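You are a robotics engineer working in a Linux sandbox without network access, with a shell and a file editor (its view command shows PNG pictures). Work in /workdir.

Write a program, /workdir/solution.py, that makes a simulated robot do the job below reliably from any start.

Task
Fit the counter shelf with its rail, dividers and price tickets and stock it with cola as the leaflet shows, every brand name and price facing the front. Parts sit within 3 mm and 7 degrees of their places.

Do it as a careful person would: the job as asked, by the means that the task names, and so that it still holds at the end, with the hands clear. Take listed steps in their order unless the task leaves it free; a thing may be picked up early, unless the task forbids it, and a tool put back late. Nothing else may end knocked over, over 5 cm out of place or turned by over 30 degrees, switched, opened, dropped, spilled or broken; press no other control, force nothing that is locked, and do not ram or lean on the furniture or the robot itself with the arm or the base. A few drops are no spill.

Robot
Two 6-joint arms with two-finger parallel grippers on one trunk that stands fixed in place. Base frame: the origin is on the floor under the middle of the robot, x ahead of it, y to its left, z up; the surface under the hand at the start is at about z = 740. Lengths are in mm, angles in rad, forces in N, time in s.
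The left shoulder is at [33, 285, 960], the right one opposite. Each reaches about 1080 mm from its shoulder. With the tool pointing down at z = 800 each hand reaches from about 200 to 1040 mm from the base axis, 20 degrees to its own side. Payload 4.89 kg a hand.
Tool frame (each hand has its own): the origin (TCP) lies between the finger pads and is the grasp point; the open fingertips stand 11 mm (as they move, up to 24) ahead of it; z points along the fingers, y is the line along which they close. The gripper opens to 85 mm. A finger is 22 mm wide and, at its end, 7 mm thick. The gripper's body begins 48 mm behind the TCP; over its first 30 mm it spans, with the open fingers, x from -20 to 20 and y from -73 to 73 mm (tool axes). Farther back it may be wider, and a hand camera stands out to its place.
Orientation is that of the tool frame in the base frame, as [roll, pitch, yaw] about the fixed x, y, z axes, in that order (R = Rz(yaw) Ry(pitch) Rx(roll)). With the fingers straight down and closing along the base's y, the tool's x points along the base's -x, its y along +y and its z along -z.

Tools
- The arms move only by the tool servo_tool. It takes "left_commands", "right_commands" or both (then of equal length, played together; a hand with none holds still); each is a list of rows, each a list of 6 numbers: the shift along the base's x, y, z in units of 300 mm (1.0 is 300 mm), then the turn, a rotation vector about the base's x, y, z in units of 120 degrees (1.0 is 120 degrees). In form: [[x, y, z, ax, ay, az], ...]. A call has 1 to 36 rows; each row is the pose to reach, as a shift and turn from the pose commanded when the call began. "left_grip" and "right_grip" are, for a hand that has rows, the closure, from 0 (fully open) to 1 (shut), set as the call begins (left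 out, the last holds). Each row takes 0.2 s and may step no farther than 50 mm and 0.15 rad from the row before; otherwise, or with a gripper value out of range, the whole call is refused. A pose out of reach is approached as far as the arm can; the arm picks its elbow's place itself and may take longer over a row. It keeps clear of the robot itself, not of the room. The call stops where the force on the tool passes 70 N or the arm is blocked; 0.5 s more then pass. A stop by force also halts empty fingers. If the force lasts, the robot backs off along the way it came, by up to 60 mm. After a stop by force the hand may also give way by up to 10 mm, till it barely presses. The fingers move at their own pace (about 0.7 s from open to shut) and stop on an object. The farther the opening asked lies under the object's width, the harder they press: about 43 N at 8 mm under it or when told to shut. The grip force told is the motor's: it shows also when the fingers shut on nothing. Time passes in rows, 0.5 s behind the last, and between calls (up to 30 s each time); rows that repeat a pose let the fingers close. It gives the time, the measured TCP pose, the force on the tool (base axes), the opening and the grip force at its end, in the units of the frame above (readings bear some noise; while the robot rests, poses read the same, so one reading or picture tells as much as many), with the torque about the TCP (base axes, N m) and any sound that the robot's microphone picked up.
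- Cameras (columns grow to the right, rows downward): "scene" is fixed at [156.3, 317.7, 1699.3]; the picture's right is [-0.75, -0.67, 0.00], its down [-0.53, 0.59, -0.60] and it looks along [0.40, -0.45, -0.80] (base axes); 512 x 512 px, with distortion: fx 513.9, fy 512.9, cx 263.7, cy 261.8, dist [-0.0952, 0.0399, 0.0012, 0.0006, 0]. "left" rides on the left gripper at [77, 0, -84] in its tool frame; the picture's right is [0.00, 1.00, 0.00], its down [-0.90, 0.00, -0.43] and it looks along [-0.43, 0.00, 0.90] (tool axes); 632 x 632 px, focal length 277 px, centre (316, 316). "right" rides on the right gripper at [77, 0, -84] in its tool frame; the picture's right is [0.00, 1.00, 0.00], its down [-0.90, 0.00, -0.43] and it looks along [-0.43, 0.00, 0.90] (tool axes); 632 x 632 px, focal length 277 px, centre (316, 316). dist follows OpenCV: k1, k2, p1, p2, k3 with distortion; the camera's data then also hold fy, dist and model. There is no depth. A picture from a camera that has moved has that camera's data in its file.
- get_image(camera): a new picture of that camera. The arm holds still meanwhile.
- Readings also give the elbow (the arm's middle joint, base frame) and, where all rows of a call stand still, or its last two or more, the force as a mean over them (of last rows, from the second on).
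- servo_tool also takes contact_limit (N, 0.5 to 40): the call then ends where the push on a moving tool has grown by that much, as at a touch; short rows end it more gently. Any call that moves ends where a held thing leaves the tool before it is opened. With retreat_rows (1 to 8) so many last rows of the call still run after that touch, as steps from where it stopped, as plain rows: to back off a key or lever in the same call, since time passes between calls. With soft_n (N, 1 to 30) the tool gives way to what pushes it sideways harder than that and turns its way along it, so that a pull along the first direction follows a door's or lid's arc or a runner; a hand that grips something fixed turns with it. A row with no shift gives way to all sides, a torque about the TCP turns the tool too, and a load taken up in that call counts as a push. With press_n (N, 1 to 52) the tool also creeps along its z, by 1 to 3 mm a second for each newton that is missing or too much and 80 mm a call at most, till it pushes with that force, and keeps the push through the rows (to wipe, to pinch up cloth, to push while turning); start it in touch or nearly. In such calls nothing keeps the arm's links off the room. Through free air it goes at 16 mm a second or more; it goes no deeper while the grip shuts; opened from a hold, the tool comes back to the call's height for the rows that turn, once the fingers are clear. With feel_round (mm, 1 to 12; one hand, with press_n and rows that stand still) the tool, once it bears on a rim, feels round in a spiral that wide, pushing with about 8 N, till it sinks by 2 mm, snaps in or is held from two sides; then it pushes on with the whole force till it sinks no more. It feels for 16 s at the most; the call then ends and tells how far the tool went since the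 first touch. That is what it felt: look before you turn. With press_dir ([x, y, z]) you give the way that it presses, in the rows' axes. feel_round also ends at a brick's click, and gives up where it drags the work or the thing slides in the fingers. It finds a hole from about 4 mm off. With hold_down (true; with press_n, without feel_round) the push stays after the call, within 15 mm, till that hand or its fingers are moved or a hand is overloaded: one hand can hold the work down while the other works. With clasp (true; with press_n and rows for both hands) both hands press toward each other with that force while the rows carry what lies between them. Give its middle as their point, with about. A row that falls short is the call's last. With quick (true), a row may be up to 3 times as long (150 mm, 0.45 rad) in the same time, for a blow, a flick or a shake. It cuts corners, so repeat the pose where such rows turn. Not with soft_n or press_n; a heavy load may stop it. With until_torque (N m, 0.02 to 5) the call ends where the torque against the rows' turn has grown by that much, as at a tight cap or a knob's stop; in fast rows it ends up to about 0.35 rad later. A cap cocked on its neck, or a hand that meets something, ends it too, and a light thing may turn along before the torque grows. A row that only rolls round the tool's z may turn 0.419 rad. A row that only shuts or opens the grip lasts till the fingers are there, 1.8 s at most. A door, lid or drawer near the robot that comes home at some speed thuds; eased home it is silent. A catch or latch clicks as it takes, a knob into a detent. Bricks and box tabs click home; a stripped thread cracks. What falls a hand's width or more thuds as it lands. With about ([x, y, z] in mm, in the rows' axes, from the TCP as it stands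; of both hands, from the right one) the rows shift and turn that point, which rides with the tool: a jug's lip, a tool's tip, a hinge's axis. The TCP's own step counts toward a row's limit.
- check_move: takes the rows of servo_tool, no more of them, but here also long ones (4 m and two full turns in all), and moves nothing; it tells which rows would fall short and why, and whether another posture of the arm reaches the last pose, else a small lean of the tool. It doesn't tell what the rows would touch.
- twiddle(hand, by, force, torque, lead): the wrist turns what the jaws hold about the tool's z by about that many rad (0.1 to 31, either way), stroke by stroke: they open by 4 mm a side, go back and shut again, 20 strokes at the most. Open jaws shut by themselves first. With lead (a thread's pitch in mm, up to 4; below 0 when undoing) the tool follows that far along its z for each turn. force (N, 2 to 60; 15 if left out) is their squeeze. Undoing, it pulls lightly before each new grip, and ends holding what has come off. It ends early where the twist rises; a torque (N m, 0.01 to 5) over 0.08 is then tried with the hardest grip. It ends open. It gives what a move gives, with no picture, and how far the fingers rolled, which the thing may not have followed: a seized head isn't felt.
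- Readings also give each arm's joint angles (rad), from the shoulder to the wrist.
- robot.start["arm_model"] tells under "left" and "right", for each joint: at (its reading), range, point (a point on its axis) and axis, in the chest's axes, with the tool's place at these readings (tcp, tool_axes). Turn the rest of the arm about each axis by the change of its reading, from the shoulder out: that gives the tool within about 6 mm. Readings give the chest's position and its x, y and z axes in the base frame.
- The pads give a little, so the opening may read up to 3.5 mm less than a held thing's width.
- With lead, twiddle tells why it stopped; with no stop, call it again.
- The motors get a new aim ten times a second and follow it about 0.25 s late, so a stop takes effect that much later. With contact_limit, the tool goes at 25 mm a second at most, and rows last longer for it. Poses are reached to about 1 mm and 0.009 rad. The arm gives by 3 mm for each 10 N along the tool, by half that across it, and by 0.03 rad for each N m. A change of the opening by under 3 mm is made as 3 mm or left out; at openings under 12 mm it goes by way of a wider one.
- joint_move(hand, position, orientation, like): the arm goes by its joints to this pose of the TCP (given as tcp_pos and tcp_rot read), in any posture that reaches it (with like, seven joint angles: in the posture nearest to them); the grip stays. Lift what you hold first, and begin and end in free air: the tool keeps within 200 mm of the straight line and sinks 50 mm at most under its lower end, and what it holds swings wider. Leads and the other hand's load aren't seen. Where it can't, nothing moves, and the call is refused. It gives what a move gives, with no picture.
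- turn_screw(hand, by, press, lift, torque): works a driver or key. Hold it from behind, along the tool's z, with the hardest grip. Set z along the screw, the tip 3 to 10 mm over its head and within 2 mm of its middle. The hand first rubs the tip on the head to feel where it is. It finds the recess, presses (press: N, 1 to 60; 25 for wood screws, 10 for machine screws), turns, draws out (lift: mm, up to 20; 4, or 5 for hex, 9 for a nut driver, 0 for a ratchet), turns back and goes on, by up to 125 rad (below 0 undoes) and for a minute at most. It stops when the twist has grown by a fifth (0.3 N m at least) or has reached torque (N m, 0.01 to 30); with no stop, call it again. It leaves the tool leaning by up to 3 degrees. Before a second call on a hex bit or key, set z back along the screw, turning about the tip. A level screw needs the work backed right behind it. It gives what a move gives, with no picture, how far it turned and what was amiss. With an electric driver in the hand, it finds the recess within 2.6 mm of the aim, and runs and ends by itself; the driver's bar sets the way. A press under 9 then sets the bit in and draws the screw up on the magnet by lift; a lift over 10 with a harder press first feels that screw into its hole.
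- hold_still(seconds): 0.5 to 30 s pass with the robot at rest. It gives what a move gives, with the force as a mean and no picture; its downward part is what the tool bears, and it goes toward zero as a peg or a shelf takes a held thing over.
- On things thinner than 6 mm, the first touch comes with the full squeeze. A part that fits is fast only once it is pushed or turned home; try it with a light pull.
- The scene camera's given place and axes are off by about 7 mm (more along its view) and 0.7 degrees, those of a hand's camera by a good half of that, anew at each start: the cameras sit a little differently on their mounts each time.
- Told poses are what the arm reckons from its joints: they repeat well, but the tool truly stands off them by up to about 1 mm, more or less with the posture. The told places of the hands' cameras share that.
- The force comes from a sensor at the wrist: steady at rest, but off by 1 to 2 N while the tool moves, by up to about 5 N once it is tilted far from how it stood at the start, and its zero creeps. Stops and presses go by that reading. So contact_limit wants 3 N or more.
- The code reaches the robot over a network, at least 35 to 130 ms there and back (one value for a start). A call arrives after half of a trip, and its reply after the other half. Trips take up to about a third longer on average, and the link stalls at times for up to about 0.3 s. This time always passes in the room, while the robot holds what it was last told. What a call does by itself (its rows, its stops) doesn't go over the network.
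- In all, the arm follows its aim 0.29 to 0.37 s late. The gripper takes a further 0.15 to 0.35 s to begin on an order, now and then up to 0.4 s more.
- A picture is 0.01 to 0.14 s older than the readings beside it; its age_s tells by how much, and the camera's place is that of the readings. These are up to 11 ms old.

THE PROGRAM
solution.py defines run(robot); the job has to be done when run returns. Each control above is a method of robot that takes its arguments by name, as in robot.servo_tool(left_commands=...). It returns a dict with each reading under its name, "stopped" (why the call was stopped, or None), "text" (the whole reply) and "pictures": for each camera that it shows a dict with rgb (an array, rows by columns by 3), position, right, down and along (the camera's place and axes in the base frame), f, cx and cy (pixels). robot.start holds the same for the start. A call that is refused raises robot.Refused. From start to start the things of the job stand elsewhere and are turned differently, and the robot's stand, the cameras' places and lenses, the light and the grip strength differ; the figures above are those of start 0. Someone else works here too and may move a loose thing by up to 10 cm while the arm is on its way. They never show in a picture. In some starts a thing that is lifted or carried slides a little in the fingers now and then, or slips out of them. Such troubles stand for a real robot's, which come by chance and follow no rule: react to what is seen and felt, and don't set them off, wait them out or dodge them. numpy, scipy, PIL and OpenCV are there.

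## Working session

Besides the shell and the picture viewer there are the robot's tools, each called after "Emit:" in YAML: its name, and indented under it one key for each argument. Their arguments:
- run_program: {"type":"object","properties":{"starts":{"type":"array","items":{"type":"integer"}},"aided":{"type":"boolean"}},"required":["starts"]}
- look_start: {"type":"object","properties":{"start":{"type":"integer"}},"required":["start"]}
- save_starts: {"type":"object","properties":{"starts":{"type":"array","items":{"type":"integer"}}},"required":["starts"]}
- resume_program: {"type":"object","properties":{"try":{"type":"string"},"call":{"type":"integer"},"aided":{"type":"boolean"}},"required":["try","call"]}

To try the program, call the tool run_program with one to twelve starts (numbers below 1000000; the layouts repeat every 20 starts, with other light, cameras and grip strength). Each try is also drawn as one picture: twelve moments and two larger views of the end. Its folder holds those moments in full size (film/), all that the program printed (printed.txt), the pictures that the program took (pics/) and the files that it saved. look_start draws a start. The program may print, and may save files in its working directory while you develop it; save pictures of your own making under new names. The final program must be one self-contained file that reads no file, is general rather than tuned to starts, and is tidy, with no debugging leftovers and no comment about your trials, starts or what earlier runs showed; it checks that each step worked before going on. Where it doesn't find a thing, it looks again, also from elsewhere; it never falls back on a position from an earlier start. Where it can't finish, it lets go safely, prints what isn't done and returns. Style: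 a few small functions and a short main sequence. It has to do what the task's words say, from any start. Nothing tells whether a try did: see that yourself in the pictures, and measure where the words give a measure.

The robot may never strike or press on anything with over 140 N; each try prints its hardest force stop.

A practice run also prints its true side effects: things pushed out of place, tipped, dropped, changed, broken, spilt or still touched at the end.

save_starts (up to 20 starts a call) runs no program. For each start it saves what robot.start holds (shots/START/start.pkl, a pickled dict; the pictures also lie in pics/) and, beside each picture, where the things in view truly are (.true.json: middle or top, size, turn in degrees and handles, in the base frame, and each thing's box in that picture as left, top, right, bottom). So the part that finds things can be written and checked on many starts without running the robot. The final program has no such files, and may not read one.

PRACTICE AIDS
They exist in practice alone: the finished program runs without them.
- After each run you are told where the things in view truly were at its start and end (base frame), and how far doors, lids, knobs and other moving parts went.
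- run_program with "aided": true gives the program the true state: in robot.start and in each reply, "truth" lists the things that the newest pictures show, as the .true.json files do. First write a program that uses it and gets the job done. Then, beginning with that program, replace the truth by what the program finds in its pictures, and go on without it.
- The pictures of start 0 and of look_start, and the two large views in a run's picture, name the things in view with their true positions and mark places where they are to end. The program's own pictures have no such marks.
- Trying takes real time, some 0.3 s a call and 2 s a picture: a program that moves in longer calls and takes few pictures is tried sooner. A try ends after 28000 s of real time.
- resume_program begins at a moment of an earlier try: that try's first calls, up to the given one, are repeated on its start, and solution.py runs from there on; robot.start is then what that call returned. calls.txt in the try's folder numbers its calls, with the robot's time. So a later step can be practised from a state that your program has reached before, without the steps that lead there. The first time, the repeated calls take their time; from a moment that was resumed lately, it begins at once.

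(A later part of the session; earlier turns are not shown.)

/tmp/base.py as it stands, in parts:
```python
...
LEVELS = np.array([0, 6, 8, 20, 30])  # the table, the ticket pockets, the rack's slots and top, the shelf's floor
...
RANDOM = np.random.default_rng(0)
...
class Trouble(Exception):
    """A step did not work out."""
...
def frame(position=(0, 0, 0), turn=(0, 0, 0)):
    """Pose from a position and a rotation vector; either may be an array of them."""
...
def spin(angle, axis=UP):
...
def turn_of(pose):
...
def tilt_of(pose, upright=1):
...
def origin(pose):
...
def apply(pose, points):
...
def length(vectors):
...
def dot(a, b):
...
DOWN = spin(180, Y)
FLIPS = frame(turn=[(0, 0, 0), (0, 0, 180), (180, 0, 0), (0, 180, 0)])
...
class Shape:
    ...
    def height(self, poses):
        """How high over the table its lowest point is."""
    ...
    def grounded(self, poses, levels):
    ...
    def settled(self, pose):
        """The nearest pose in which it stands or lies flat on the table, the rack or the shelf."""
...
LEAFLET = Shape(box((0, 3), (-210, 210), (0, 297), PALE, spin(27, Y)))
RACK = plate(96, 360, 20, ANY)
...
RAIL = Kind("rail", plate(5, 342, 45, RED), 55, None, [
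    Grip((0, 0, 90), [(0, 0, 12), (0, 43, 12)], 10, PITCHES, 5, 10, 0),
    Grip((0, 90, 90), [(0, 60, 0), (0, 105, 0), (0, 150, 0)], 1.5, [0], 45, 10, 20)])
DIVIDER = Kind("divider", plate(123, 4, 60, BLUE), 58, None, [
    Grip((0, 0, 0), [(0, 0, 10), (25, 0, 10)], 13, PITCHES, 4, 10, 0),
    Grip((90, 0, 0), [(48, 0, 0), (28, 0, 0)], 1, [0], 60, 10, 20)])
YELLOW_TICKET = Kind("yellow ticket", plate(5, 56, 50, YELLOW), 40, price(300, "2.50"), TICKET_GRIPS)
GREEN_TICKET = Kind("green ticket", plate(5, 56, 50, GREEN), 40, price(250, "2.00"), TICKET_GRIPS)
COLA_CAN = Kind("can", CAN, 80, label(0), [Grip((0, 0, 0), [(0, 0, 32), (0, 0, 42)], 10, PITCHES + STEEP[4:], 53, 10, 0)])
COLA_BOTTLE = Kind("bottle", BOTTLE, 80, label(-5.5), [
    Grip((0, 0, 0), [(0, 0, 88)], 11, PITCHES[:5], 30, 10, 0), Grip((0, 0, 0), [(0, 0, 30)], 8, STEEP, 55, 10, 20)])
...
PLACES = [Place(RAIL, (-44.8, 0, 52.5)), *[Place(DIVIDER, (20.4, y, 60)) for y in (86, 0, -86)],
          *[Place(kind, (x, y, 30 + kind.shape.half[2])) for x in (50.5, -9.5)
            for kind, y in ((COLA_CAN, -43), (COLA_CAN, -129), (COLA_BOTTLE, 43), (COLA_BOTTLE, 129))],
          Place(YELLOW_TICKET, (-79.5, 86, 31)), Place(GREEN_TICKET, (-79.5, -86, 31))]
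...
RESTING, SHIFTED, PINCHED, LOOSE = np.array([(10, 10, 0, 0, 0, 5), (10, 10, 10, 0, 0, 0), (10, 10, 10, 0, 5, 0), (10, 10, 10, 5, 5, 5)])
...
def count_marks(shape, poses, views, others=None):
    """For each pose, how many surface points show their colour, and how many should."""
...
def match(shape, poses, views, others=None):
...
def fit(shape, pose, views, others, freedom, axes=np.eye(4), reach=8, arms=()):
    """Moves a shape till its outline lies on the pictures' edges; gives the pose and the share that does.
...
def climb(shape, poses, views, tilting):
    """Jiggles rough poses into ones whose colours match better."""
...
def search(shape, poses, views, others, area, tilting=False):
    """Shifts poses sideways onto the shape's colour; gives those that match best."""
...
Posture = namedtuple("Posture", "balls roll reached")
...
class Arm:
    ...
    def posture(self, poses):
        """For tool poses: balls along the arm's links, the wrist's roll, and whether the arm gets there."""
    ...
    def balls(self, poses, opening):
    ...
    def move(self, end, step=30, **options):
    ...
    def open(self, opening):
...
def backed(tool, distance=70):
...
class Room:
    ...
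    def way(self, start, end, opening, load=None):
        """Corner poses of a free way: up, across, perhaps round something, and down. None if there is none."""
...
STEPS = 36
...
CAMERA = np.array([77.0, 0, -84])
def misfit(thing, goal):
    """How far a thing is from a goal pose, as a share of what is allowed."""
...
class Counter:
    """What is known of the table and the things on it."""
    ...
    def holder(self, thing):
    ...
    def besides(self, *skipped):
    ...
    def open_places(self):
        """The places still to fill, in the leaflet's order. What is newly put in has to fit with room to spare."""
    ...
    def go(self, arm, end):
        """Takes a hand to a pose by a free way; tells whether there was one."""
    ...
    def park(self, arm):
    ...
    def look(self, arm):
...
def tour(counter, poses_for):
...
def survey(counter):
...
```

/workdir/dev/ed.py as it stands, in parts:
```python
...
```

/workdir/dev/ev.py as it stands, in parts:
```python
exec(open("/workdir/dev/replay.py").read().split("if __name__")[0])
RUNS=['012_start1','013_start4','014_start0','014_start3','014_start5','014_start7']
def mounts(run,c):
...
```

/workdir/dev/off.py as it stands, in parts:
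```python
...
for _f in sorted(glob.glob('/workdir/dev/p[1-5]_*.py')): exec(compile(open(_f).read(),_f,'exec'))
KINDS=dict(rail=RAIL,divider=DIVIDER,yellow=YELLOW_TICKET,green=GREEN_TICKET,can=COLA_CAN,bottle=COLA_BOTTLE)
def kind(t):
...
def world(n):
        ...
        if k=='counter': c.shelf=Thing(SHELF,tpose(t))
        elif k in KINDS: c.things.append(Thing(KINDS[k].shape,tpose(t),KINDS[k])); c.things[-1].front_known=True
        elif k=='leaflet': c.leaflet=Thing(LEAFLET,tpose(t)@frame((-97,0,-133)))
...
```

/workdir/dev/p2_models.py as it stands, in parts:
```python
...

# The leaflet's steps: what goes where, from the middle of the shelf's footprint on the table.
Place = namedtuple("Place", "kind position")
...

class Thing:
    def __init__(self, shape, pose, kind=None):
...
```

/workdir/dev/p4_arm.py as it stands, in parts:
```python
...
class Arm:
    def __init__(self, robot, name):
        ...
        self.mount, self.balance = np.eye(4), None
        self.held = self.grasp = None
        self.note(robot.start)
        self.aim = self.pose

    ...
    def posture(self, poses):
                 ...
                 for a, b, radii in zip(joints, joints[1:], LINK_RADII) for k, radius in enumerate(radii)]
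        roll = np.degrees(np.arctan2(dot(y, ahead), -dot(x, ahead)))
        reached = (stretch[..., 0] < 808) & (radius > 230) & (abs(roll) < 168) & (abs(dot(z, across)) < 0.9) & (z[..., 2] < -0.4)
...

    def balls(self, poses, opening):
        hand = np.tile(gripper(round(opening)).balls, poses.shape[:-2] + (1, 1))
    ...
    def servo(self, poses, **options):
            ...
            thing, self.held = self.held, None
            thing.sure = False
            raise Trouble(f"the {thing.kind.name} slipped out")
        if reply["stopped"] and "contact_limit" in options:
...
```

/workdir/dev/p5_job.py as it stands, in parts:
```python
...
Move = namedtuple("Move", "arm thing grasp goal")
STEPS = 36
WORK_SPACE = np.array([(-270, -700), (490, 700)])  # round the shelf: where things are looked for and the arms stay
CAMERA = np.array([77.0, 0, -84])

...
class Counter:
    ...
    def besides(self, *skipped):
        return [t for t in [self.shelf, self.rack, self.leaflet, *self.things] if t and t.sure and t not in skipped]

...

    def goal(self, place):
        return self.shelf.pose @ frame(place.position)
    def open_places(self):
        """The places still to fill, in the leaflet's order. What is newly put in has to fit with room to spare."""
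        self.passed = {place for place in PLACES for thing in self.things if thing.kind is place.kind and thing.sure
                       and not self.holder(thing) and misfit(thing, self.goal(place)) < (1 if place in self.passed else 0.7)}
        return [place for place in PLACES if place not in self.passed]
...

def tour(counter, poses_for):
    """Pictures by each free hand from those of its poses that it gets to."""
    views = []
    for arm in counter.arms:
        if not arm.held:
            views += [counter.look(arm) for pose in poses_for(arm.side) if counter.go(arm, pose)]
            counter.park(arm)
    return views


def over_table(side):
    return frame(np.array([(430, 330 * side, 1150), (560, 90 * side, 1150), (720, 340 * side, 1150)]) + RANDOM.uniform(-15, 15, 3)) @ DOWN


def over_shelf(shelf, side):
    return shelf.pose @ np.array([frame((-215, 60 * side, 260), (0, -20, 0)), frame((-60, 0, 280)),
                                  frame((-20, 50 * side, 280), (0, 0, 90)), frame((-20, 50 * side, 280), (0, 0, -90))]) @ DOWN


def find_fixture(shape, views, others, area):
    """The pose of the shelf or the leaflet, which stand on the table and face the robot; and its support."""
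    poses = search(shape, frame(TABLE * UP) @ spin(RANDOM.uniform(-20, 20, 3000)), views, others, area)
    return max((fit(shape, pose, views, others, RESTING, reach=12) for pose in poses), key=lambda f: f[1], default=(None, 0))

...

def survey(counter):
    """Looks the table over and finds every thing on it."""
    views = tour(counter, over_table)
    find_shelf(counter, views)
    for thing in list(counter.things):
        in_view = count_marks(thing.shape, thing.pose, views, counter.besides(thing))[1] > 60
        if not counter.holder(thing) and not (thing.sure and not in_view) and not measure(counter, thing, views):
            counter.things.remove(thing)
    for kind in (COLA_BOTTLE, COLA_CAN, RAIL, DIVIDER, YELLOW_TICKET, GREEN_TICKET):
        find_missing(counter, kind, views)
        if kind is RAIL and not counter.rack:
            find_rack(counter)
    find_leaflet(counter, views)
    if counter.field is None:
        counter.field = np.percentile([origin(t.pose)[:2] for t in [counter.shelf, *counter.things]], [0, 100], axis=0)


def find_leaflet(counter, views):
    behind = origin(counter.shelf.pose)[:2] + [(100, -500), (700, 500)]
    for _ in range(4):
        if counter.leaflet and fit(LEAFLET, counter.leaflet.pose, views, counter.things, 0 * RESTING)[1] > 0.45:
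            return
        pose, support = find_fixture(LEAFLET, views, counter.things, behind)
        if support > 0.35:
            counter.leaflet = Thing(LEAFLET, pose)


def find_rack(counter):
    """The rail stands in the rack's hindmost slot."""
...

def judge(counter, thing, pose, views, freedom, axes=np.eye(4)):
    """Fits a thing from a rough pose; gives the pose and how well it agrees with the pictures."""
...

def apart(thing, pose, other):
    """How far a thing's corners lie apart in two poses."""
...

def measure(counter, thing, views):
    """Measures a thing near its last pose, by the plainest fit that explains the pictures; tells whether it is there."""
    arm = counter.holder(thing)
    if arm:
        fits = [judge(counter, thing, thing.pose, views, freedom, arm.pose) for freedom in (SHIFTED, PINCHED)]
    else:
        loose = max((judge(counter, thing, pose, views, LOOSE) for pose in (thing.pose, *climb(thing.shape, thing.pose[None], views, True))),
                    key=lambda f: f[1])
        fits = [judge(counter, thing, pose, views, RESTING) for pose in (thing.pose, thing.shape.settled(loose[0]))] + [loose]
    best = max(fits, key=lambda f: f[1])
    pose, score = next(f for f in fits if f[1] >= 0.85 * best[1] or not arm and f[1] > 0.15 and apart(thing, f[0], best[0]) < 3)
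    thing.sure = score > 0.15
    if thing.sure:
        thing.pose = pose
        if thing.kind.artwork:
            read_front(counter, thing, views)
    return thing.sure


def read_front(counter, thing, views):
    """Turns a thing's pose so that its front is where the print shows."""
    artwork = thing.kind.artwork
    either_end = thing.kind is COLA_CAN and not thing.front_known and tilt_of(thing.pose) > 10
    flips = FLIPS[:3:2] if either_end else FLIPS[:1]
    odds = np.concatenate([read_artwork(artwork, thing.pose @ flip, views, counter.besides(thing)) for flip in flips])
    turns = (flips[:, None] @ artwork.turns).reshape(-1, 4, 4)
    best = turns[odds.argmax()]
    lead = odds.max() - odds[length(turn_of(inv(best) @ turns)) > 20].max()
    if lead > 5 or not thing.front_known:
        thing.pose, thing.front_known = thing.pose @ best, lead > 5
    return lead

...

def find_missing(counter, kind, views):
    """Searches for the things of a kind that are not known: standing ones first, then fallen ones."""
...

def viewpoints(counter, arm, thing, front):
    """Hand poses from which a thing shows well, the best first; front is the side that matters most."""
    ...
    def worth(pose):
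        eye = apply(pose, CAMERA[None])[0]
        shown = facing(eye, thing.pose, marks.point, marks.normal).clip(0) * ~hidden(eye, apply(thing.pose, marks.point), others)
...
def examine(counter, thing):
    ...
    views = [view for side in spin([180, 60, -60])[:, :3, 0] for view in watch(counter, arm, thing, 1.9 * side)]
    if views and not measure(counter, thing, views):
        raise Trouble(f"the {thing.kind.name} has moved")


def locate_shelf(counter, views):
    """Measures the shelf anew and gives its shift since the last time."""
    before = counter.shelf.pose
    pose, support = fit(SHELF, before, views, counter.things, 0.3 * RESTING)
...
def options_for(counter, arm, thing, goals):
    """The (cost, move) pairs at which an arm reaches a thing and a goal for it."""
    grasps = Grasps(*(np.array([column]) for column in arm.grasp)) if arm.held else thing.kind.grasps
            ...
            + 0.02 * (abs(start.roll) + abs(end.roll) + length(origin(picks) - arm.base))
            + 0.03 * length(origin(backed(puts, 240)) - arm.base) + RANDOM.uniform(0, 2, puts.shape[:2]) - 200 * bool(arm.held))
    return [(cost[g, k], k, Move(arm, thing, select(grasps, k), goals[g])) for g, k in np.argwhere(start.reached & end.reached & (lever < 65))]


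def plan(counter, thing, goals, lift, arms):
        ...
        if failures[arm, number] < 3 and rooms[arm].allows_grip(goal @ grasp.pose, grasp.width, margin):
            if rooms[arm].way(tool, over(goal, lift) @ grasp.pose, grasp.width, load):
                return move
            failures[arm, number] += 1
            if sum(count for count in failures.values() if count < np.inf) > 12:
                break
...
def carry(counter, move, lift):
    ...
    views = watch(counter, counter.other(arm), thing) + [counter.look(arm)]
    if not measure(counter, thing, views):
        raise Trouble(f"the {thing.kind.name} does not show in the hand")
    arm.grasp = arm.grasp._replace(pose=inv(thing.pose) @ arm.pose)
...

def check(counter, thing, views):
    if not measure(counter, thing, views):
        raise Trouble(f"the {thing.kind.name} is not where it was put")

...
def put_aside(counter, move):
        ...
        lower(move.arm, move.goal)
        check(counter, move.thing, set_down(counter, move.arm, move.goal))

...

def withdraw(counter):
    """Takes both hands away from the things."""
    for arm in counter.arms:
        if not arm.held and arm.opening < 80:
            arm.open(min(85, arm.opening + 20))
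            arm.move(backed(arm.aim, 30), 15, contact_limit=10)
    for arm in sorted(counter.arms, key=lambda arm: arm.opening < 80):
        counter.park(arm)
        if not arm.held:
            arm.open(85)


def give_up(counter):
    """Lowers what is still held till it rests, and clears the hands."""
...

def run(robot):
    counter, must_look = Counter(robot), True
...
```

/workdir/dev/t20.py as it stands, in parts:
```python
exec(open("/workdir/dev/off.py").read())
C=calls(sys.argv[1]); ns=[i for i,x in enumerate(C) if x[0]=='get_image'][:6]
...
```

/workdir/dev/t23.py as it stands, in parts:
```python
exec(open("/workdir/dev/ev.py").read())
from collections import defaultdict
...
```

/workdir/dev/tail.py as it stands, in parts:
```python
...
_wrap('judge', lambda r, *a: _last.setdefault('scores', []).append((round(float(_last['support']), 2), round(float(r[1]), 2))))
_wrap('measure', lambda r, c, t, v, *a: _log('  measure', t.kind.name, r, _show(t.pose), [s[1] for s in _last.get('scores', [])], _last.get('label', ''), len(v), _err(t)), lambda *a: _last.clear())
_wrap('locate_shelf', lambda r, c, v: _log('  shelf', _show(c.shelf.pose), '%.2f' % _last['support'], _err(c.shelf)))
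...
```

```bash
cd /workdir && cat > dev/t25.py <<'E'
exec(open("/workdir/dev/off.py").read())
D=pickle.load(open('runs/015_start7/chk.pkl','rb')); c=world(7)
print(len(D), sum('every row' in d[2] for d in D))
rows=[]
for name,poses,text in D:
    arm=c.arms[name=='right']; P=arm.posture(poses); B=P.balls
    st=length(B[:,5,:3]-arm.base)
    ok='every row' in text; m=re.search(r'row (\d+)',text)
    rows.append((ok,st.min(),P.reached.all(),name,poses,text,B))
for r in sorted(rows,key=lambda r:r[1])[:400]:
    if not r[0]: print(r[3],int(r[1]),r[2],len(r[4]),show(r[4][-1]@inv(DOWN)),r[5][:250].replace('\n',' | '))
print('ok min', sorted(int(r[1]) for r in rows if r[0])[:20])
E
python dev/t25.py | cut -c1-330 | head -50
```

```text
400 362
left 95 True 7 [376.9 339.  780.1] r[ -5.5 -22.4 -10.7] left hand would fall short: row 6, 7 (row 6: the arm would meet the robot's body; short by 8.0 mm and 0.017 rad; another posture of the arm reaches the last pose)
left 133 True 15 [290.3 492.2 883.7] r[ 23.1 -70.4 125.6] left hand would fall short: row 15 (row 15: the arm would meet the robot's body; short by 14.0 mm and 0.14 rad; no clear posture reaches the last pose from here; it does with the tool turned by [0.035, -0.14, -0.227] rad about the base axes)
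left 142 True 11 [308.3 540.2 829.8] r[  9.2 -23.7 140.9] left hand would fall short: row 11 (row 11: the arm would meet the robot's body; short by 8.0 mm and 0.052 rad; no clear posture reaches the last pose from here; it does with the tool turned by [0.209, -0.157, -0.052] rad about the base axes)
right 143 True 9 [ 291.3 -181.7  805.6] r[ -8.1 -17.8 119.7] right hand would fall short: row 9 (row 9: the arm would meet the robot's body; short by 16.0 mm and 0.07 rad; no clear posture reaches the last pose from here; it does with the tool turned by [0.14, -0.227, 0.0] rad about the base axes)
right 220 True 13 [ 303.1 -516.9  905.7] r[  1.    6.3 172.4] right hand would fall short: row 13 (row 13: joint 6 at its end (1 is at the shoulder); short by 4.0 mm and 0.785 rad; another posture of the arm reaches the last pose)
left 237 True 14 [394.8 242.9 895.1] r[-48.6 -45.  158.8] left hand would fall short: row 14 (row 14: joint 6 at its end (1 is at the shoulder); short by 2.0 mm and 0.262 rad; another posture of the arm reaches the last pose)
left 242 True 12 [265.7 368.2 880.2] r[-42.2 -16.9 -88.8] left hand would fall short: row 12 (row 12: the arm would meet the robot's body; short by 13.0 mm and 0.07 rad; no clear posture reaches the last pose from here; it does with the tool turned by [-0.017, 0.209, -0.157] rad about the base axes)
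right 246 True 14 [326.1  -3.6 807.2] r[  72.7    2.7 -159.4] right hand would fall short: row 14 (row 14: joint 6 at its end (1 is at the shoulder); short by 5.0 mm and 0.681 rad; another posture of the arm reaches the last pose)
left 258 True 11 [270.5 466.8 908.4] r[-43.4 -16.3 -21.1] left hand would fall short: row 11 (row 11: the arm would meet the robot's body; short by 27.0 mm and 0.087 rad; no clear posture reaches the last pose from here; it does with the tool turned by [-0.087, 0.157, -0.192] rad about the base axes)
right 263 True 10 [383.5   4.9 776.4] r[-41.2 -49.5  67.5] right hand would fall short: row 10 (row 10: the arm would meet the robot's body; short by 28.0 mm and 0.07 rad; no clear posture reaches the last pose from here; it does with the tool turned by [-0.122, 0.07, -0.227] rad about the base axes)
left 267 True 13 [390.5 420.8 924. ] r[   8.8   -9.4 -178.8] left hand would fall short: row 13 (row 13: joint 6 at its end (1 is at the shoulder); short by 2.0 mm and 0.576 rad; another posture of the arm reaches the last pose)
right 280 True 13 [ 460.2 -489.5  915. ] r[-36.1  69.7 124. ] right hand would fall short: row 13 (row 13: the arm would meet the robot's body; short by 18.0 mm and 0.227 rad; another posture of the arm reaches the last pose)
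left 292 True 15 [533.3  67.2 831.3] r[-87.    2.9 153.5] left hand would fall short: row 15 (row 15: joint 6 at its end (1 is at the shoulder); short by 3.0 mm and 0.349 rad; another posture of the arm reaches the last pose)
right 325 True 13 [319.1 -29.7 916.6] r[  18.5   14.8 -173.6] right hand would fall short: row 13 (row 13: joint 6 at its end (1 is at the shoulder); short by 6.0 mm and 0.628 rad; another posture of the arm reaches the last pose)
right 345 True 14 [254.6 -79.9 949.9] r[  31.8  -31.5 -152.5] right hand would fall short: row 13, 14 (row 13: joint 6 at its end (1 is at the shoulder); short by 6.0 mm and 0.768 rad; another posture of the arm reaches the last pose)
left 360 True 12 [ 255.6 -103.3  815.4] r[ 33.9 -27.3 -50.8] left hand would fall short: row 12 (row 12: the arm would meet the other arm; short by 20.0 mm and 0.035 rad; no clear posture reaches the last pose from here; it does with the tool turned by [-0.14, 0.209, -0.035] rad about the base axes)
right 362 True 16 [ 502.7 -263.9  949.1] r[ -3.2 -77.3 159.5] right hand would fall short: row 16 (row 16: joint 6 at its end (1 is at the shoulder); short by 1.0 mm and 0.436 rad; another posture of the arm reaches the last pose)
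left 367 True 14 [429.1 585.6 824.8] r[ -26.5   11.3 -168.6] left hand would fall short: row 14 (row 14: joint 6 at its end (1 is at the shoulder); short by 3.0 mm and 0.506 rad; another posture of the arm reaches the last pose)
left 373 True 14 [ 344.    16.2 1104.9] r[-52.9  21.  159.6] left hand would fall short: row 14 (row 14: joint 6 at its end (1 is at the shoulder); short by 4.0 mm and 0.524 rad; another posture of the arm reaches the last pose)
left 373 True 15 [ 286.4 -138.2  822.1] r[-40.1 -26.8 146.3] left hand would fall short: row 14, 15 (row 14: joint 6 at its end (1 is at the shoulder); short by 7.0 mm and 0.838 rad; no clear posture reaches the last pose from here; it does with the tool turned by [-0.087, -0.227, -0.105] rad about the base ax
left 414 True 14 [354.7  51.3 934.4] r[  3.8  -6.2 157.9] left hand would fall short: row 13, 14 (row 13: joint 6 at its end (1 is at the shoulder); short by 4.0 mm and 0.524 rad; another posture of the arm reaches the last pose)
right 449 True 13 [ 360.5 -620.5 1116.8] r[  0.7   9.  179.1] right hand would fall short: row 13 (row 13: joint 6 at its end (1 is at the shoulder); short by 4.0 mm and 0.977 rad; another posture of the arm reaches the last pose)
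left 456 True 13 [ 325.3  181.1 1075.9] r[ 13.9  -2.4 172.8] left hand would fall short: row 13 (row 13: joint 6 at its end (1 is at the shoulder); short by 3.0 mm and 0.297 rad; another posture of the arm reaches the last pose)
right 466 True 14 [ 321.9 -176.6  879.2] r[ -63.9  -51.6 -160. ] right hand would fall short: row 14 (row 14: joint 6 at its end (1 is at the shoulder); short by 5.0 mm and 0.75 rad; another posture of the arm reaches the last pose)
right 468 True 13 [375.3  -6.5 892.1] r[ -23.4  -40.4 -169.9] right hand would fall short: row 13 (row 13: joint 6 at its end (1 is at the shoulder); short by 6.0 mm and 0.838 rad; another posture of the arm reaches the last pose)
right 470 True 11 [273.5 129.1 941.2] r[-64.5  11.2  75.6] right hand would fall short: row 11 (row 11: the arm would meet the other arm; short by 45.0 mm and 0.122 rad; no clear posture reaches the last pose from here; it does with the tool turned by [-0.087, 0.087, -0.227] rad about the base axes)
right 470 True 15 [378.5  75.5 773.1] r[ -62.9  -14.5 -151.4] right hand would fall short: row 14, 15 (row 14: joint 6 at its end (1 is at the shoulder); short by 5.0 mm and 0.681 rad; another posture of the arm reaches the last pose)
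left 472 True 14 [ 563.2 -134.   978.7] r[-65.8 -43.7 153. ] left hand would fall short: row 14 (row 14: joint 6 at its end (1 is at the shoulder); short by 4.0 mm and 0.524 rad; another posture of the arm reaches the last pose)
left 474 True 13 [ 335.3   62.1 1102.6] r[  4.8   5.6 179.8] left hand would fall short: row 13 (row 13: joint 6 at its end (1 is at the shoulder); short by 4.0 mm and 0.646 rad; another posture of the arm reaches the last pose)
right 480 True 15 [ 345.9 -640.8 1015.4] r[  0.4 -71.  143.4] right hand would fall short: row 14, 15 (row 14: joint 6 at its end (1 is at the shoulder); short by 6.0 mm and 1.344 rad; another posture of the arm reaches the last pose)
left 480 True 16 [375.2 -83.6 881.6] r[ 13.9 -65.5 127.8] left hand would fall short: row 14, 15, 16 (row 14: joint 6 at its end (1 is at the shoulder); short by 6.0 mm and 0.873 rad; another posture of the arm reaches the last pose)
left 481 True 14 [545.1  33.  919.9] r[-18.2 -52.8 162.9] left hand would fall short: row 14 (row 14: joint 6 at its end (1 is at the shoulder); short by 4.0 mm and 0.576 rad; another posture of the arm reaches the last pose)
left 483 True 15 [304.4 -76.2 929.5] r[ 37.2 -40.6 142.9] left hand would fall short: row 13, 14, 15 (row 13: joint 6 at its end (1 is at the shoulder); short by 7.0 mm and 0.995 rad; another posture of the arm reaches the last pose)
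right 496 True 16 [ 491.6 -486.4  964.5] r[ 23.4 -72.5 143.1] right hand would fall short: row 15, 16 (row 15: joint 6 at its end (1 is at the shoulder); short by 2.0 mm and 0.89 rad; another posture of the arm reaches the last pose)
left 503 True 15 [497.8 616.2 959.5] r[ -44.6   -6.4 -163.6] left hand would fall short: row 15 (row 15: joint 6 at its end (1 is at the shoulder); short by 3.0 mm and 0.506 rad; another posture of the arm reaches the last pose)
left 511 True 13 [ 588.3  -54.5 1088.2] r[ 34.5  13.2 174.5] left hand would fall short: row 13 (row 13: joint 6 at its end (1 is at the shoulder); short by 5.0 mm and 0.454 rad; another posture of the arm reaches the last pose)
left 512 True 14 [ 517.   -45.3 1133.2] r[ 34.  -21.7 163. ] left hand would fall short: row 14 (row 14: joint 6 at its end (1 is at the shoulder); short by 4.0 mm and 0.506 rad; another posture of the arm reaches the last pose)
left 515 True 16 [ 555.4  648.1 1090.1] r[ -47.4  -46.4 -138. ] left hand would fall short: row 14, 15, 16 (row 14: joint 6 at its end (1 is at the shoulder); short by 4.0 mm and 0.908 rad; another posture of the arm reaches the last pose)
ok min [157, 164, 166, 169, 172, 182, 187, 188, 189, 194, 201, 206, 206, 207, 208, 208, 216, 218, 219, 219]
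```

```bash
cd /workdir && cat > dev/t25.py <<'E'
exec(open("/workdir/dev/off.py").read())
D=pickle.load(open('runs/015_start7/chk.pkl','rb')); c=world(7)
rows=[]
for name,poses,text in D:
    if 'joint 6' in text or 'other arm' in text: continue
    arm=c.arms[name=='right']; B=arm.posture(poses).balls; H=arm.balls(poses,85)[:,:-B.shape[1]]
    up=B[:,14:]; up=np.concatenate([up,np.tile([*arm.base,80],(len(B),1,1))],1)
    def gap(a,b): return (length(a[:,:,None,:3]-b[:,None,:,:3])-a[:,:,None,3]-b[:,None,:,3]).min()
    trunk=(length(np.concatenate([B[:,:6],H],1)[...,:2])-np.concatenate([B[:,:6],H],1)[...,3]).min()
    rows.append(('every row' in text,int(gap(B[:,:6],up)),int(gap(H,up)),int(gap(H,B[:,6:12])),int(trunk),int(length(B[:,5,:3]-arm.base).min()),name,show(poses[-1]@inv(DOWN))))
print('bad'); [print(r) for r in rows if not r[0]]
for k in (1,2,3,4): print(k,sorted(r[k] for r in rows if r[0])[:25])
E
python dev/t25.py | cut -c1-330 | head -50
```

```text
bad
(False, 127, 215, 50, 88, 263, 'right', '[383.5   4.9 776.4] r[-41.2 -49.5  67.5]')
(False, -38, 109, 150, 334, 95, 'left', '[376.9 339.  780.1] r[ -5.5 -22.4 -10.7]')
(False, 9, 123, 143, 236, 143, 'right', '[ 291.3 -181.7  805.6] r[ -8.1 -17.8 119.7]')
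(False, 8, 123, 146, 408, 142, 'left', '[308.3 540.2 829.8] r[  9.2 -23.7 140.9]')
(False, 142, 249, 77, 381, 280, 'right', '[ 460.2 -489.5  915. ] r[-36.1  69.7 124. ]')
(False, 115, -9, 142, 493, 258, 'left', '[270.5 466.8 908.4] r[-43.4 -16.3 -21.1]')
(False, 0, 95, 77, 287, 133, 'left', '[290.3 492.2 883.7] r[ 23.1 -70.4 125.6]')
(False, 108, 9, 139, 421, 242, 'left', '[265.7 368.2 880.2] r[-42.2 -16.9 -88.8]')
1 [23, 30, 32, 35, 38, 48, 53, 54, 55, 60, 67, 72, 72, 73, 74, 74, 82, 84, 85, 85, 87, 88, 97, 97, 100]
2 [53, 53, 64, 64, 70, 73, 84, 84, 91, 91, 93, 103, 104, 109, 113, 114, 123, 127, 129, 131, 134, 134, 137, 138, 142]
3 [39, 48, 58, 66, 66, 76, 77, 78, 80, 83, 86, 87, 88, 88, 88, 89, 91, 92, 95, 95, 97, 97, 97, 101, 101]
4 [59, 72, 101, 103, 108, 115, 121, 122, 122, 123, 130, 137, 138, 140, 146, 147, 148, 149, 154, 154, 156, 157, 161, 162, 167]
```

```bash
cd /workdir && python - <<'E'
import sys; sys.path.insert(0,'dev')
from ed import *
between(P2,"class Thing:",None,'''
# How well a fit agrees with the pictures: below FAINT the thing is not there, above CLEAR it surely is.
FAINT, CLEAR = 0.15, 0.27


class Thing:
    def __init__(self, shape, pose, kind=None):
        self.shape, self.pose, self.kind = shape, pose, kind
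        self.score = 1.0
        self.front_known = not (kind and kind.artwork)
''')
sub(P4,"            thing.sure = False\n","            thing.score = 0\n")
sub(P4,"        self.held = self.grasp = None\n","        self.held = self.grasp = None\n        self.tried = np.zeros((0, 3))\n")
between(P4,"        roll = np.degrees(np.arctan2(dot(y, ahead)","    def balls(self",'''        balls, roll = np.stack(balls, -2), np.degrees(np.arctan2(dot(y, ahead), -dot(x, ahead)))
        hand_to_upper_arm = length(balls[..., -6:, :3] - (origin(poses) - 70 * z)[..., None, :]).min(-1)
        reached = ((190 < stretch[..., 0]) & (stretch[..., 0] < 808) & (radius > 230) & (hand_to_upper_arm > 190)
                   & (abs(roll) < 168) & (abs(dot(z, across)) < 0.9) & (z[..., 2] < -0.4))
        return Posture(balls, roll, reached)

''')
sub(P5,"if t and t.sure and t not in skipped]","if t and t.score > FAINT and t not in skipped]")
sub(P5,"if thing.kind is place.kind and thing.sure\n","if thing.kind is place.kind and thing.score > FAINT\n")
sub(P5,'''    def goal(self, place):''','''    def missing(self, kind):
        return sum(place.kind is kind for place in PLACES) - sum(thing.kind is kind for thing in self.things)

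    def goal(self, place):''')
sub(P2,"# The leaflet's steps:","KINDS = [COLA_BOTTLE, COLA_CAN, RAIL, DIVIDER, YELLOW_TICKET, GREEN_TICKET]\n\n# The leaflet's steps:")
between(P5,"def tour(","def over_shelf(",'''def tour(counter, poses_for):
    """Pictures by each free hand from those of its poses that it gets to; a loaded hand stays where it is."""
    views = []
    for arm in counter.arms:
        if arm.held:
            views.append(counter.look(arm))
        else:
            views += [counter.look(arm) for pose in poses_for(arm.side) if counter.go(arm, pose)]
            counter.park(arm)
    return views


def over_table(side):
    return frame(np.array([(430, 330 * side, 1150), (560, 90 * side, 1150), (720, 340 * side, 1150)]) + RANDOM.uniform(-15, 15, 3)) @ DOWN


def elsewhere(side):
    spots = np.array([(520, 500 * side, 1080), (800, 450 * side, 1080), (760, 180 * side, 1130), (480, 60 * side, 1060)])
    return frame(spots + RANDOM.uniform(-50, 50, spots.shape)) @ spin(RANDOM.uniform(-90, 90, len(spots))) @ DOWN


''')
between(P5,"def survey(","def find_leaflet(",'''def survey(counter):
    """Looks the table over and finds every thing on it; for what is missing it looks from elsewhere too."""
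    views = tour(counter, over_table)
    find_shelf(counter, views)
    doubtful = [thing for thing in counter.things if not confirmed(counter, thing, views)]
    counter.things = [thing for thing in counter.things if thing not in doubtful]
    for attempt in range(3):
        for kind in KINDS:
            find_missing(counter, kind, views, [thing for thing in doubtful if thing.kind is kind])
        find_leaflet(counter, views)
        if len(counter.things) == len(PLACES) or attempt == 2:
            break
        views += tour(counter, elsewhere)
    if counter.field is None:
        counter.field = np.percentile([origin(t.pose)[:2] for t in [counter.shelf, *counter.things]], [0, 100], axis=0)


def confirmed(counter, thing, views):
    """Whether a thing is held, hidden by others, or plainly about where it was."""
    if thing.score < FAINT or counter.holder(thing):
        return bool(counter.holder(thing))
    return count_marks(thing.shape, thing.pose, views, counter.besides(thing))[1] < 60 or measure(counter, thing, views) > CLEAR


''')
between(P5,"def find_rack(","def judge(",'''def rack_under(rail):
    """The rail stands in the rack's hindmost slot."""
    return Thing(RACK, max(rail.pose @ FLIPS[:2], key=lambda p: p[0, 0]) @ frame((-36, 0, -20)))


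''')
between(P5,"def measure(","def read_front(",'''def measure(counter, thing, views):
    """Measures a thing near its last pose, by the plainest fit that explains the pictures; gives its score."""
    arm = counter.holder(thing)
    if arm:
        plain, free = (judge(counter, thing, thing.pose, views, freedom, arm.pose) for freedom in (SHIFTED, PINCHED))
    else:
        free = best(judge(counter, thing, pose, views, LOOSE) for pose in (thing.pose, *climb(thing.shape, thing.pose[None], views, True)))
        plain = best(judge(counter, thing, thing.shape.settled(pose), views, RESTING) for pose in (thing.pose, free[0]))
    agreed = plain[1] > (0.85 if arm else 0.6) * free[1] or not arm and plain[1] > FAINT and apart(thing, plain[0], free[0]) < 3
    pose, score = plain if agreed else free
    thing.score = 1.0 if arm else score
    if score > FAINT:
        thing.pose = pose
        if thing.kind.artwork:
            read_front(counter, thing, views)
    return score


''')
sub(P5,"def apart(",'''def best(fits):
    return max(fits, key=lambda pose_and_score: pose_and_score[1], default=(None, 0))


def apart(''')
sub(P5,"    return max((fit(shape, pose, views, others, RESTING, reach=12) for pose in poses), key=lambda f: f[1], default=(None, 0))","    return best(fit(shape, pose, views, others, RESTING, reach=12) for pose in poses)")
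sub(P5,'''    either_end = thing.kind is COLA_CAN and not thing.front_known and tilt_of(thing.pose) > 10
''','''    either_end = thing.kind is COLA_CAN and not thing.front_known and (fallen(thing) or counter.holder(thing))
''')
sub(P5,'''    best = turns[odds.argmax()]
    lead = odds.max() - odds[length(turn_of(inv(best) @ turns)) > 20].max()
    if lead > 5 or not thing.front_known:
        thing.pose, thing.front_known = thing.pose @ best, lead > 5
''','''    turn = turns[odds.argmax()]
    lead = odds.max() - odds[length(turn_of(inv(turn) @ turns)) > 20].max()
    if lead > 5 or not thing.front_known:
        thing.pose, thing.front_known = thing.pose @ turn, lead > 5
''')
between(P5,"def find_missing(","def viewpoints(",'''def find_missing(counter, kind, views, doubtful):
    """Searches for the things of a kind that are not known: standing ones first, then fallen ones, then faint ones."""
    in_rack = counter.rack and not kind.shape.round
    first_area = origin(counter.rack.pose)[:2] + [(-120, -230), (120, 230)] if in_rack else counter.area
    for tilts, levels, area in (([0], [0 if kind.shape.round else 8], first_area), ([0, 90, 90], LEVELS, counter.area),
                                (range(0, 180), LEVELS, counter.area)):
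        if not counter.missing(kind):
            return
        poses = spin(RANDOM.uniform(0, 360, 4000)) @ spin(RANDOM.choice(tilts, 4000), X if kind is DIVIDER else Y)
        tilting = len(tilts) > 3
        poses = search(kind.shape, kind.shape.grounded(poses, RANDOM.choice(levels, 4000)), views, counter.besides(), area, tilting)
        fits = [judge(counter, Thing(kind.shape, pose), pose, views, LOOSE if tilting else RESTING) for pose in poses]
        for pose, score in sorted(fits, key=lambda f: -f[1]):
            thing = Thing(kind.shape, pose, kind)
            if score > 0.8 * FAINT and fits_in(counter, thing):
                if measure(counter, thing, views) > CLEAR:
                    adopt(counter, thing)
                else:
                    doubtful.append(thing)
    for thing in sorted(doubtful, key=lambda t: -t.score - 0.03 * t.front_known):
        if thing.score > FAINT:
            adopt(counter, thing)


def fits_in(counter, thing):
    """Whether a thing is wanted, lies on the table, and is not one of the known ones."""
    return counter.missing(thing.kind) and not overlaps(thing, counter.things) and -4 < thing.shape.height(thing.pose) < 105


def adopt(counter, thing):
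    if fits_in(counter, thing):
        counter.things.append(thing)
        if thing.kind is RAIL and not counter.rack:
            counter.rack = rack_under(thing)


''')
sub(P5,"    if views and not measure(counter, thing, views):\n","    if views and measure(counter, thing, views) < FAINT:\n")
sub(P5,'''            + 0.03 * length(origin(backed(puts, 240)) - arm.base) + RANDOM.uniform(0, 2, puts.shape[:2]) - 200 * bool(arm.held))
''','''            + 0.03 * length(origin(backed(puts, 240)) - arm.base) + RANDOM.uniform(0, 2, puts.shape[:2]) - 200 * bool(arm.held))
    cost += 6 * sum((length(apply(tools, CAMERA) - arm.tried) < 40).sum(-1) for tools in (picks, puts))
''')
sub(P5,"CAMERA = np.array([77.0, 0, -84])","CAMERA = np.array([[77.0, 0, -84]])")
sub(P5,"eye = apply(pose, CAMERA[None])[0]","eye = apply(pose, CAMERA)[0]")
sub(P5,'''            if rooms[arm].way(tool, over(goal, lift) @ grasp.pose, grasp.width, load):
                return move
''','''            if rooms[arm].way(tool, over(goal, lift) @ grasp.pose, grasp.width, load):
                arm.tried = np.r_[arm.tried, apply(tool, CAMERA), apply(goal @ grasp.pose, CAMERA)]
                return move
''')
sub(P5,'''    """The (cost, move) pairs at which an arm reaches a thing and a goal for it."""''','''    """The moves at which an arm reaches a thing and a goal for it, with their costs; tried ones cost more."""''')
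sub(P5,"    if not measure(counter, thing, views):\n        raise Trouble(f\"the {thing.kind.name} does not show in the hand\")","    if measure(counter, thing, views) < FAINT:\n        raise Trouble(f\"the {thing.kind.name} does not show in the hand\")")
sub(P5,'''def check(counter, thing, views):
    if not measure(counter, thing, views):
''','''def check(counter, thing, views, goal, allowed):
    if measure(counter, thing, views) < FAINT or misfit(thing, goal) > allowed:
''')
sub(P5,'''        locate_shelf(counter, views)
        check(counter, thing, views)
''','''        check(counter, thing, views, locate_shelf(counter, views) @ goal, 0.7)
''')
sub(P5,"check(counter, move.thing, set_down(counter, move.arm, move.goal))","check(counter, move.thing, set_down(counter, move.arm, move.goal), move.goal, 3)")
between(P5,"def withdraw(","def give_up(",'''def withdraw(counter):
    """Takes the empty hands away from the things."""
    for arm in sorted(counter.arms, key=lambda arm: arm.opening < 80):
        if not arm.held:
            if arm.opening < 80:
                arm.open(min(85, arm.opening + 20))
                arm.move(backed(arm.aim, 30), 15, contact_limit=10)
            counter.park(arm)
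            arm.open(85)


''')
between(P5,"def run(robot):",None,'''def next_place(counter, tries):
    """The first open place that is still worth a try and takes what the hands hold, or None."""
    held = [arm.held.kind for arm in counter.arms if arm.held]
    return next((place for place in counter.open_places() if tries[place] < TRIES and held in ([], [place.kind])), None)


def run(robot):
    counter, tries, must_look = Counter(robot), dict.fromkeys(PLACES, 0), True
    for _ in range(STEPS):
        try:
            if must_look:
                withdraw(counter)
                survey(counter)
            place = next_place(counter, tries)
            if place:
                tries[place] += 1
                advance(counter, place)
            elif must_look:
                break
            must_look = not place
        except (Trouble, robot.Refused) as trouble:
            print(f"Looking again: {trouble}.")
            must_look = True
    give_up(counter)
    undone = [f"{place.kind.name} at {place.position[:2]}" for place in counter.open_places()]
    print("Not done: " + ", ".join(undone) if undone else "The shelf is fitted and stocked.")
''')
sub(P5,"STEPS = 36\n","STEPS, TRIES = 48, 9  # in all, and for one place\n")
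E
sed -i 's/^KINDS=dict/KD=dict/; s/k in KINDS: c.things.append(Thing(KINDS\[k\].shape,tpose(t),KINDS\[k\]))/k in KD: c.things.append(Thing(KD[k].shape,tpose(t),KD[k]))/' dev/off.py; sed -i 's/KINDS/KD/g' dev/ev.py; grep -n KINDS dev/t8.py dev/t11.py
sed -i "s/_log('  measure', t.kind.name, r, /_log('  measure', t.kind.name, '%.2f' % r if r > FAINT else 'False', /" dev/tail.py
cat > dev/t26.py <<'E'
exec(open("/workdir/dev/off.py").read())
D=pickle.load(open('runs/015_start7/chk.pkl','rb')); c=world(7)
import collections
print(collections.Counter(('every row' in text,bool(c.arms[name=='right'].posture(poses).reached.all())) for name,poses,text in D if 'joint 6' not in text and 'other arm' not in text))
E
python dev/t26.py; python dev/replay.py 014_start0 | cut -c1-220
```

```text
dev/t8.py:3:print('import',time.time()-t0,{k:len(v.grasps.pose) for k,v in KINDS.items()})
Counter({(True, True): 353, (True, False): 9, (False, False): 6, (False, True): 2})
[41 1s] SURVEY
[41 4s]   fixture shelf [ 628.  -144.6  740. ] r[ 0.  0. -0.] 0.59
[41 11s]   measure bottle 0.45 [652.9 290.3 838. ] r[ 0.  0. 85.] [0.45, 0.45, 0.45, 0.45] lead 26 14 ERR [-0.1 -0.7  0. ] yaw 0.0 tilt 0.0/0
[41 12s]   measure bottle 0.44 [661.8 146.1 838. ] r[ -0.    0.  163.5] [0.44, 0.45, 0.43, 0.44] lead 49 14 ERR [-0.2 -0.9  0. ] yaw 1.5 tilt 0.0/0
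[41 13s]   measure bottle 0.43 [554.9 101.6 838. ] r[ 0.   0.  97.1] [0.44, 0.45, 0.43, 0.43] lead 96 14 ERR [-0.1 -0.4  0. ] yaw -0.9 tilt 0.0/0
[41 14s]   measure bottle 0.42 [829.5  88.8 838. ] r[-0.  -0.  43.7] [0.42, 0.43, 0.41, 0.42] lead 30 14 ERR [-0.5 -1.2  0. ] yaw 0.7 tilt 0.0/0
[41 20s]   measure can 0.65 [ 595.7 -453.2  807. ] r[   0.     0.  -107.5] [0.68, 0.68, 0.65, 0.65] lead 68 14 ERR [-0.3 -0.2  0. ] yaw -1.5 tilt 0.0/0
[41 22s]   measure can 0.65 [ 742.  -407.7  807. ] r[  0.   -0.  106.1] [0.67, 0.68, 0.65, 0.65] lead 52 14 ERR [-0.  -0.7  0. ] yaw -1.9 tilt 0.0/0
[41 23s]   measure can 0.55 [ 446.2 -583.5  807. ] r[ 0.  -0.  50.8] [0.57, 0.59, 0.55, 0.55] lead 10 14 ERR [-0.8  0.5  0. ] yaw -0.2 tilt 0.0/0
[41 24s]   measure can 0.55 [ 676.8 -598.7  807. ] r[  0.    0.  -33.2] [0.57, 0.57, 0.55, 0.55] lead 17 14 ERR [-0.2 -0.7  0. ] yaw -1.2 tilt 0.0/0
[41 29s]   measure rail 0.57 [ 469.3 -161.2  770.5] r[ -0.   -0.  178.9] [0.6, 0.6, 0.57, 0.57]  14 ERR [ 0.3 -0.2  0.5] yaw -0.1 tilt 0.0/0
[41 34s]   measure divider 0.58 [434.9 -68.5 778. ] r[ 0.  -0.  88.9] [0.56, 0.55, 0.58, 0.58]  14 ERR [-0.1 -0.5  0. ] yaw -0.1 tilt 0.0/0
[41 35s]   measure divider 0.54 [ 431.3 -251.8  778. ] r[ -0.   -0.  -91.2] [0.53, 0.52, 0.54, 0.54]  14 ERR [-0.7  0.2  0. ] yaw -0.2 tilt 0.0/0
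[41 36s]   measure divider 0.51 [399.2 -59.8 778. ] r[ 0.   0.  88.8] [0.51, 0.52, 0.51, 0.51]  14 ERR [ 0.2 -0.8  0. ] yaw -0.2 tilt 0.0/0
[41 40s]   measure yellow ticket 0.62 [ 394.4 -299.   773. ] r[ 0.   0.  -1.5] [0.62, 0.61, 0.62, 0.62] lead 10 14 ERR [-0.6  0.   0. ] yaw -0.5 tilt 0.0/0
[41 44s]   measure green ticket 0.68 [ 396.3 -204.3  773. ] r[ 0.  -0.  -1.3] [0.69, 0.69, 0.68, 0.68] lead 16 14 ERR [ 0.3 -0.3  0. ] yaw -0.3 tilt 0.0/0
[41 49s]   fixture other [ 997.7 -166.1  740. ] r[  0.    0.  -33.8] 0.32
[41 54s]   fixture other [ 921.  -433.7  740. ] r[ 0.   0.  13.2] 0.37
[41 58s]   fixture other [1354.8 -265.6  740. ] r[0.  0.  9.2] 0.54
[41 59s] SURVEYED [[358.03388629770666, -844.568571743005], [1118.0338862977067, 555.431428256995]] [ 627. -150.  740.] r[ 0.  0. -0.] ERR [ 0. -0.  0.] yaw -0.0 tilt 0.0/0 ['[-8.1  5.3  0.7] r[0.2 0.2 0.1]', '[-2.  -1.4
```

```bash
cd /workdir && cat > dev/t27.py <<'E'
exec(open("/workdir/dev/ev.py").read())
L=layouts()
for n in range(20):
    s=[t for t in L[n] if kind(t)=='counter'][0]; l=[t for t in L[n] if kind(t)=='leaflet']
    if l: print(n,np.subtract(l[0]['centre'],s['centre']),l[0]['yaw'],end=' | ')
print()
ims=[]
for run in ['014_start0','014_start5']:
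    S=list(scenes(run,1,14)); V=[s[0] for s in S]; n=int(run.split('start')[1]); w=world(n)
    for k in (1,4,5):
        ims.append(draw(V[k],[(LEAFLET,w.leaflet.pose)],[],.75)[::-1,::-1,::-1])
    print(run,show(w.leaflet.pose),fit(LEAFLET,w.leaflet.pose,V,w.things,RESTING)[1],show(fit(LEAFLET,w.leaflet.pose,V,w.things,RESTING)[0]),match(LEAFLET,w.leaflet.pose,V))
mont(ims,3)
E
python dev/t27.py
```

```text
0 [344. -67.  83.] -87.0 | 5 [352. -33.  83.] -88.0 | 7 [335. -11.  83.] -94.0 | 12 [ 355. -111.   83.] -85.0 | 13 [342. -49.  83.] -96.0 | 
014_start0 [ 874.1 -222.1  740. ] r[0. 0. 3.] 0.7579957356076759 [ 877.9 -222.7  740. ] r[0.  0.  3.3] 0.8135593220338984
014_start5 [782.1 -86.4 740. ] r[0. 0. 2.] 0.7390180878552972 [784.4 -85.8 740. ] r[0.  0.  1.8] 0.8362068965517241
```

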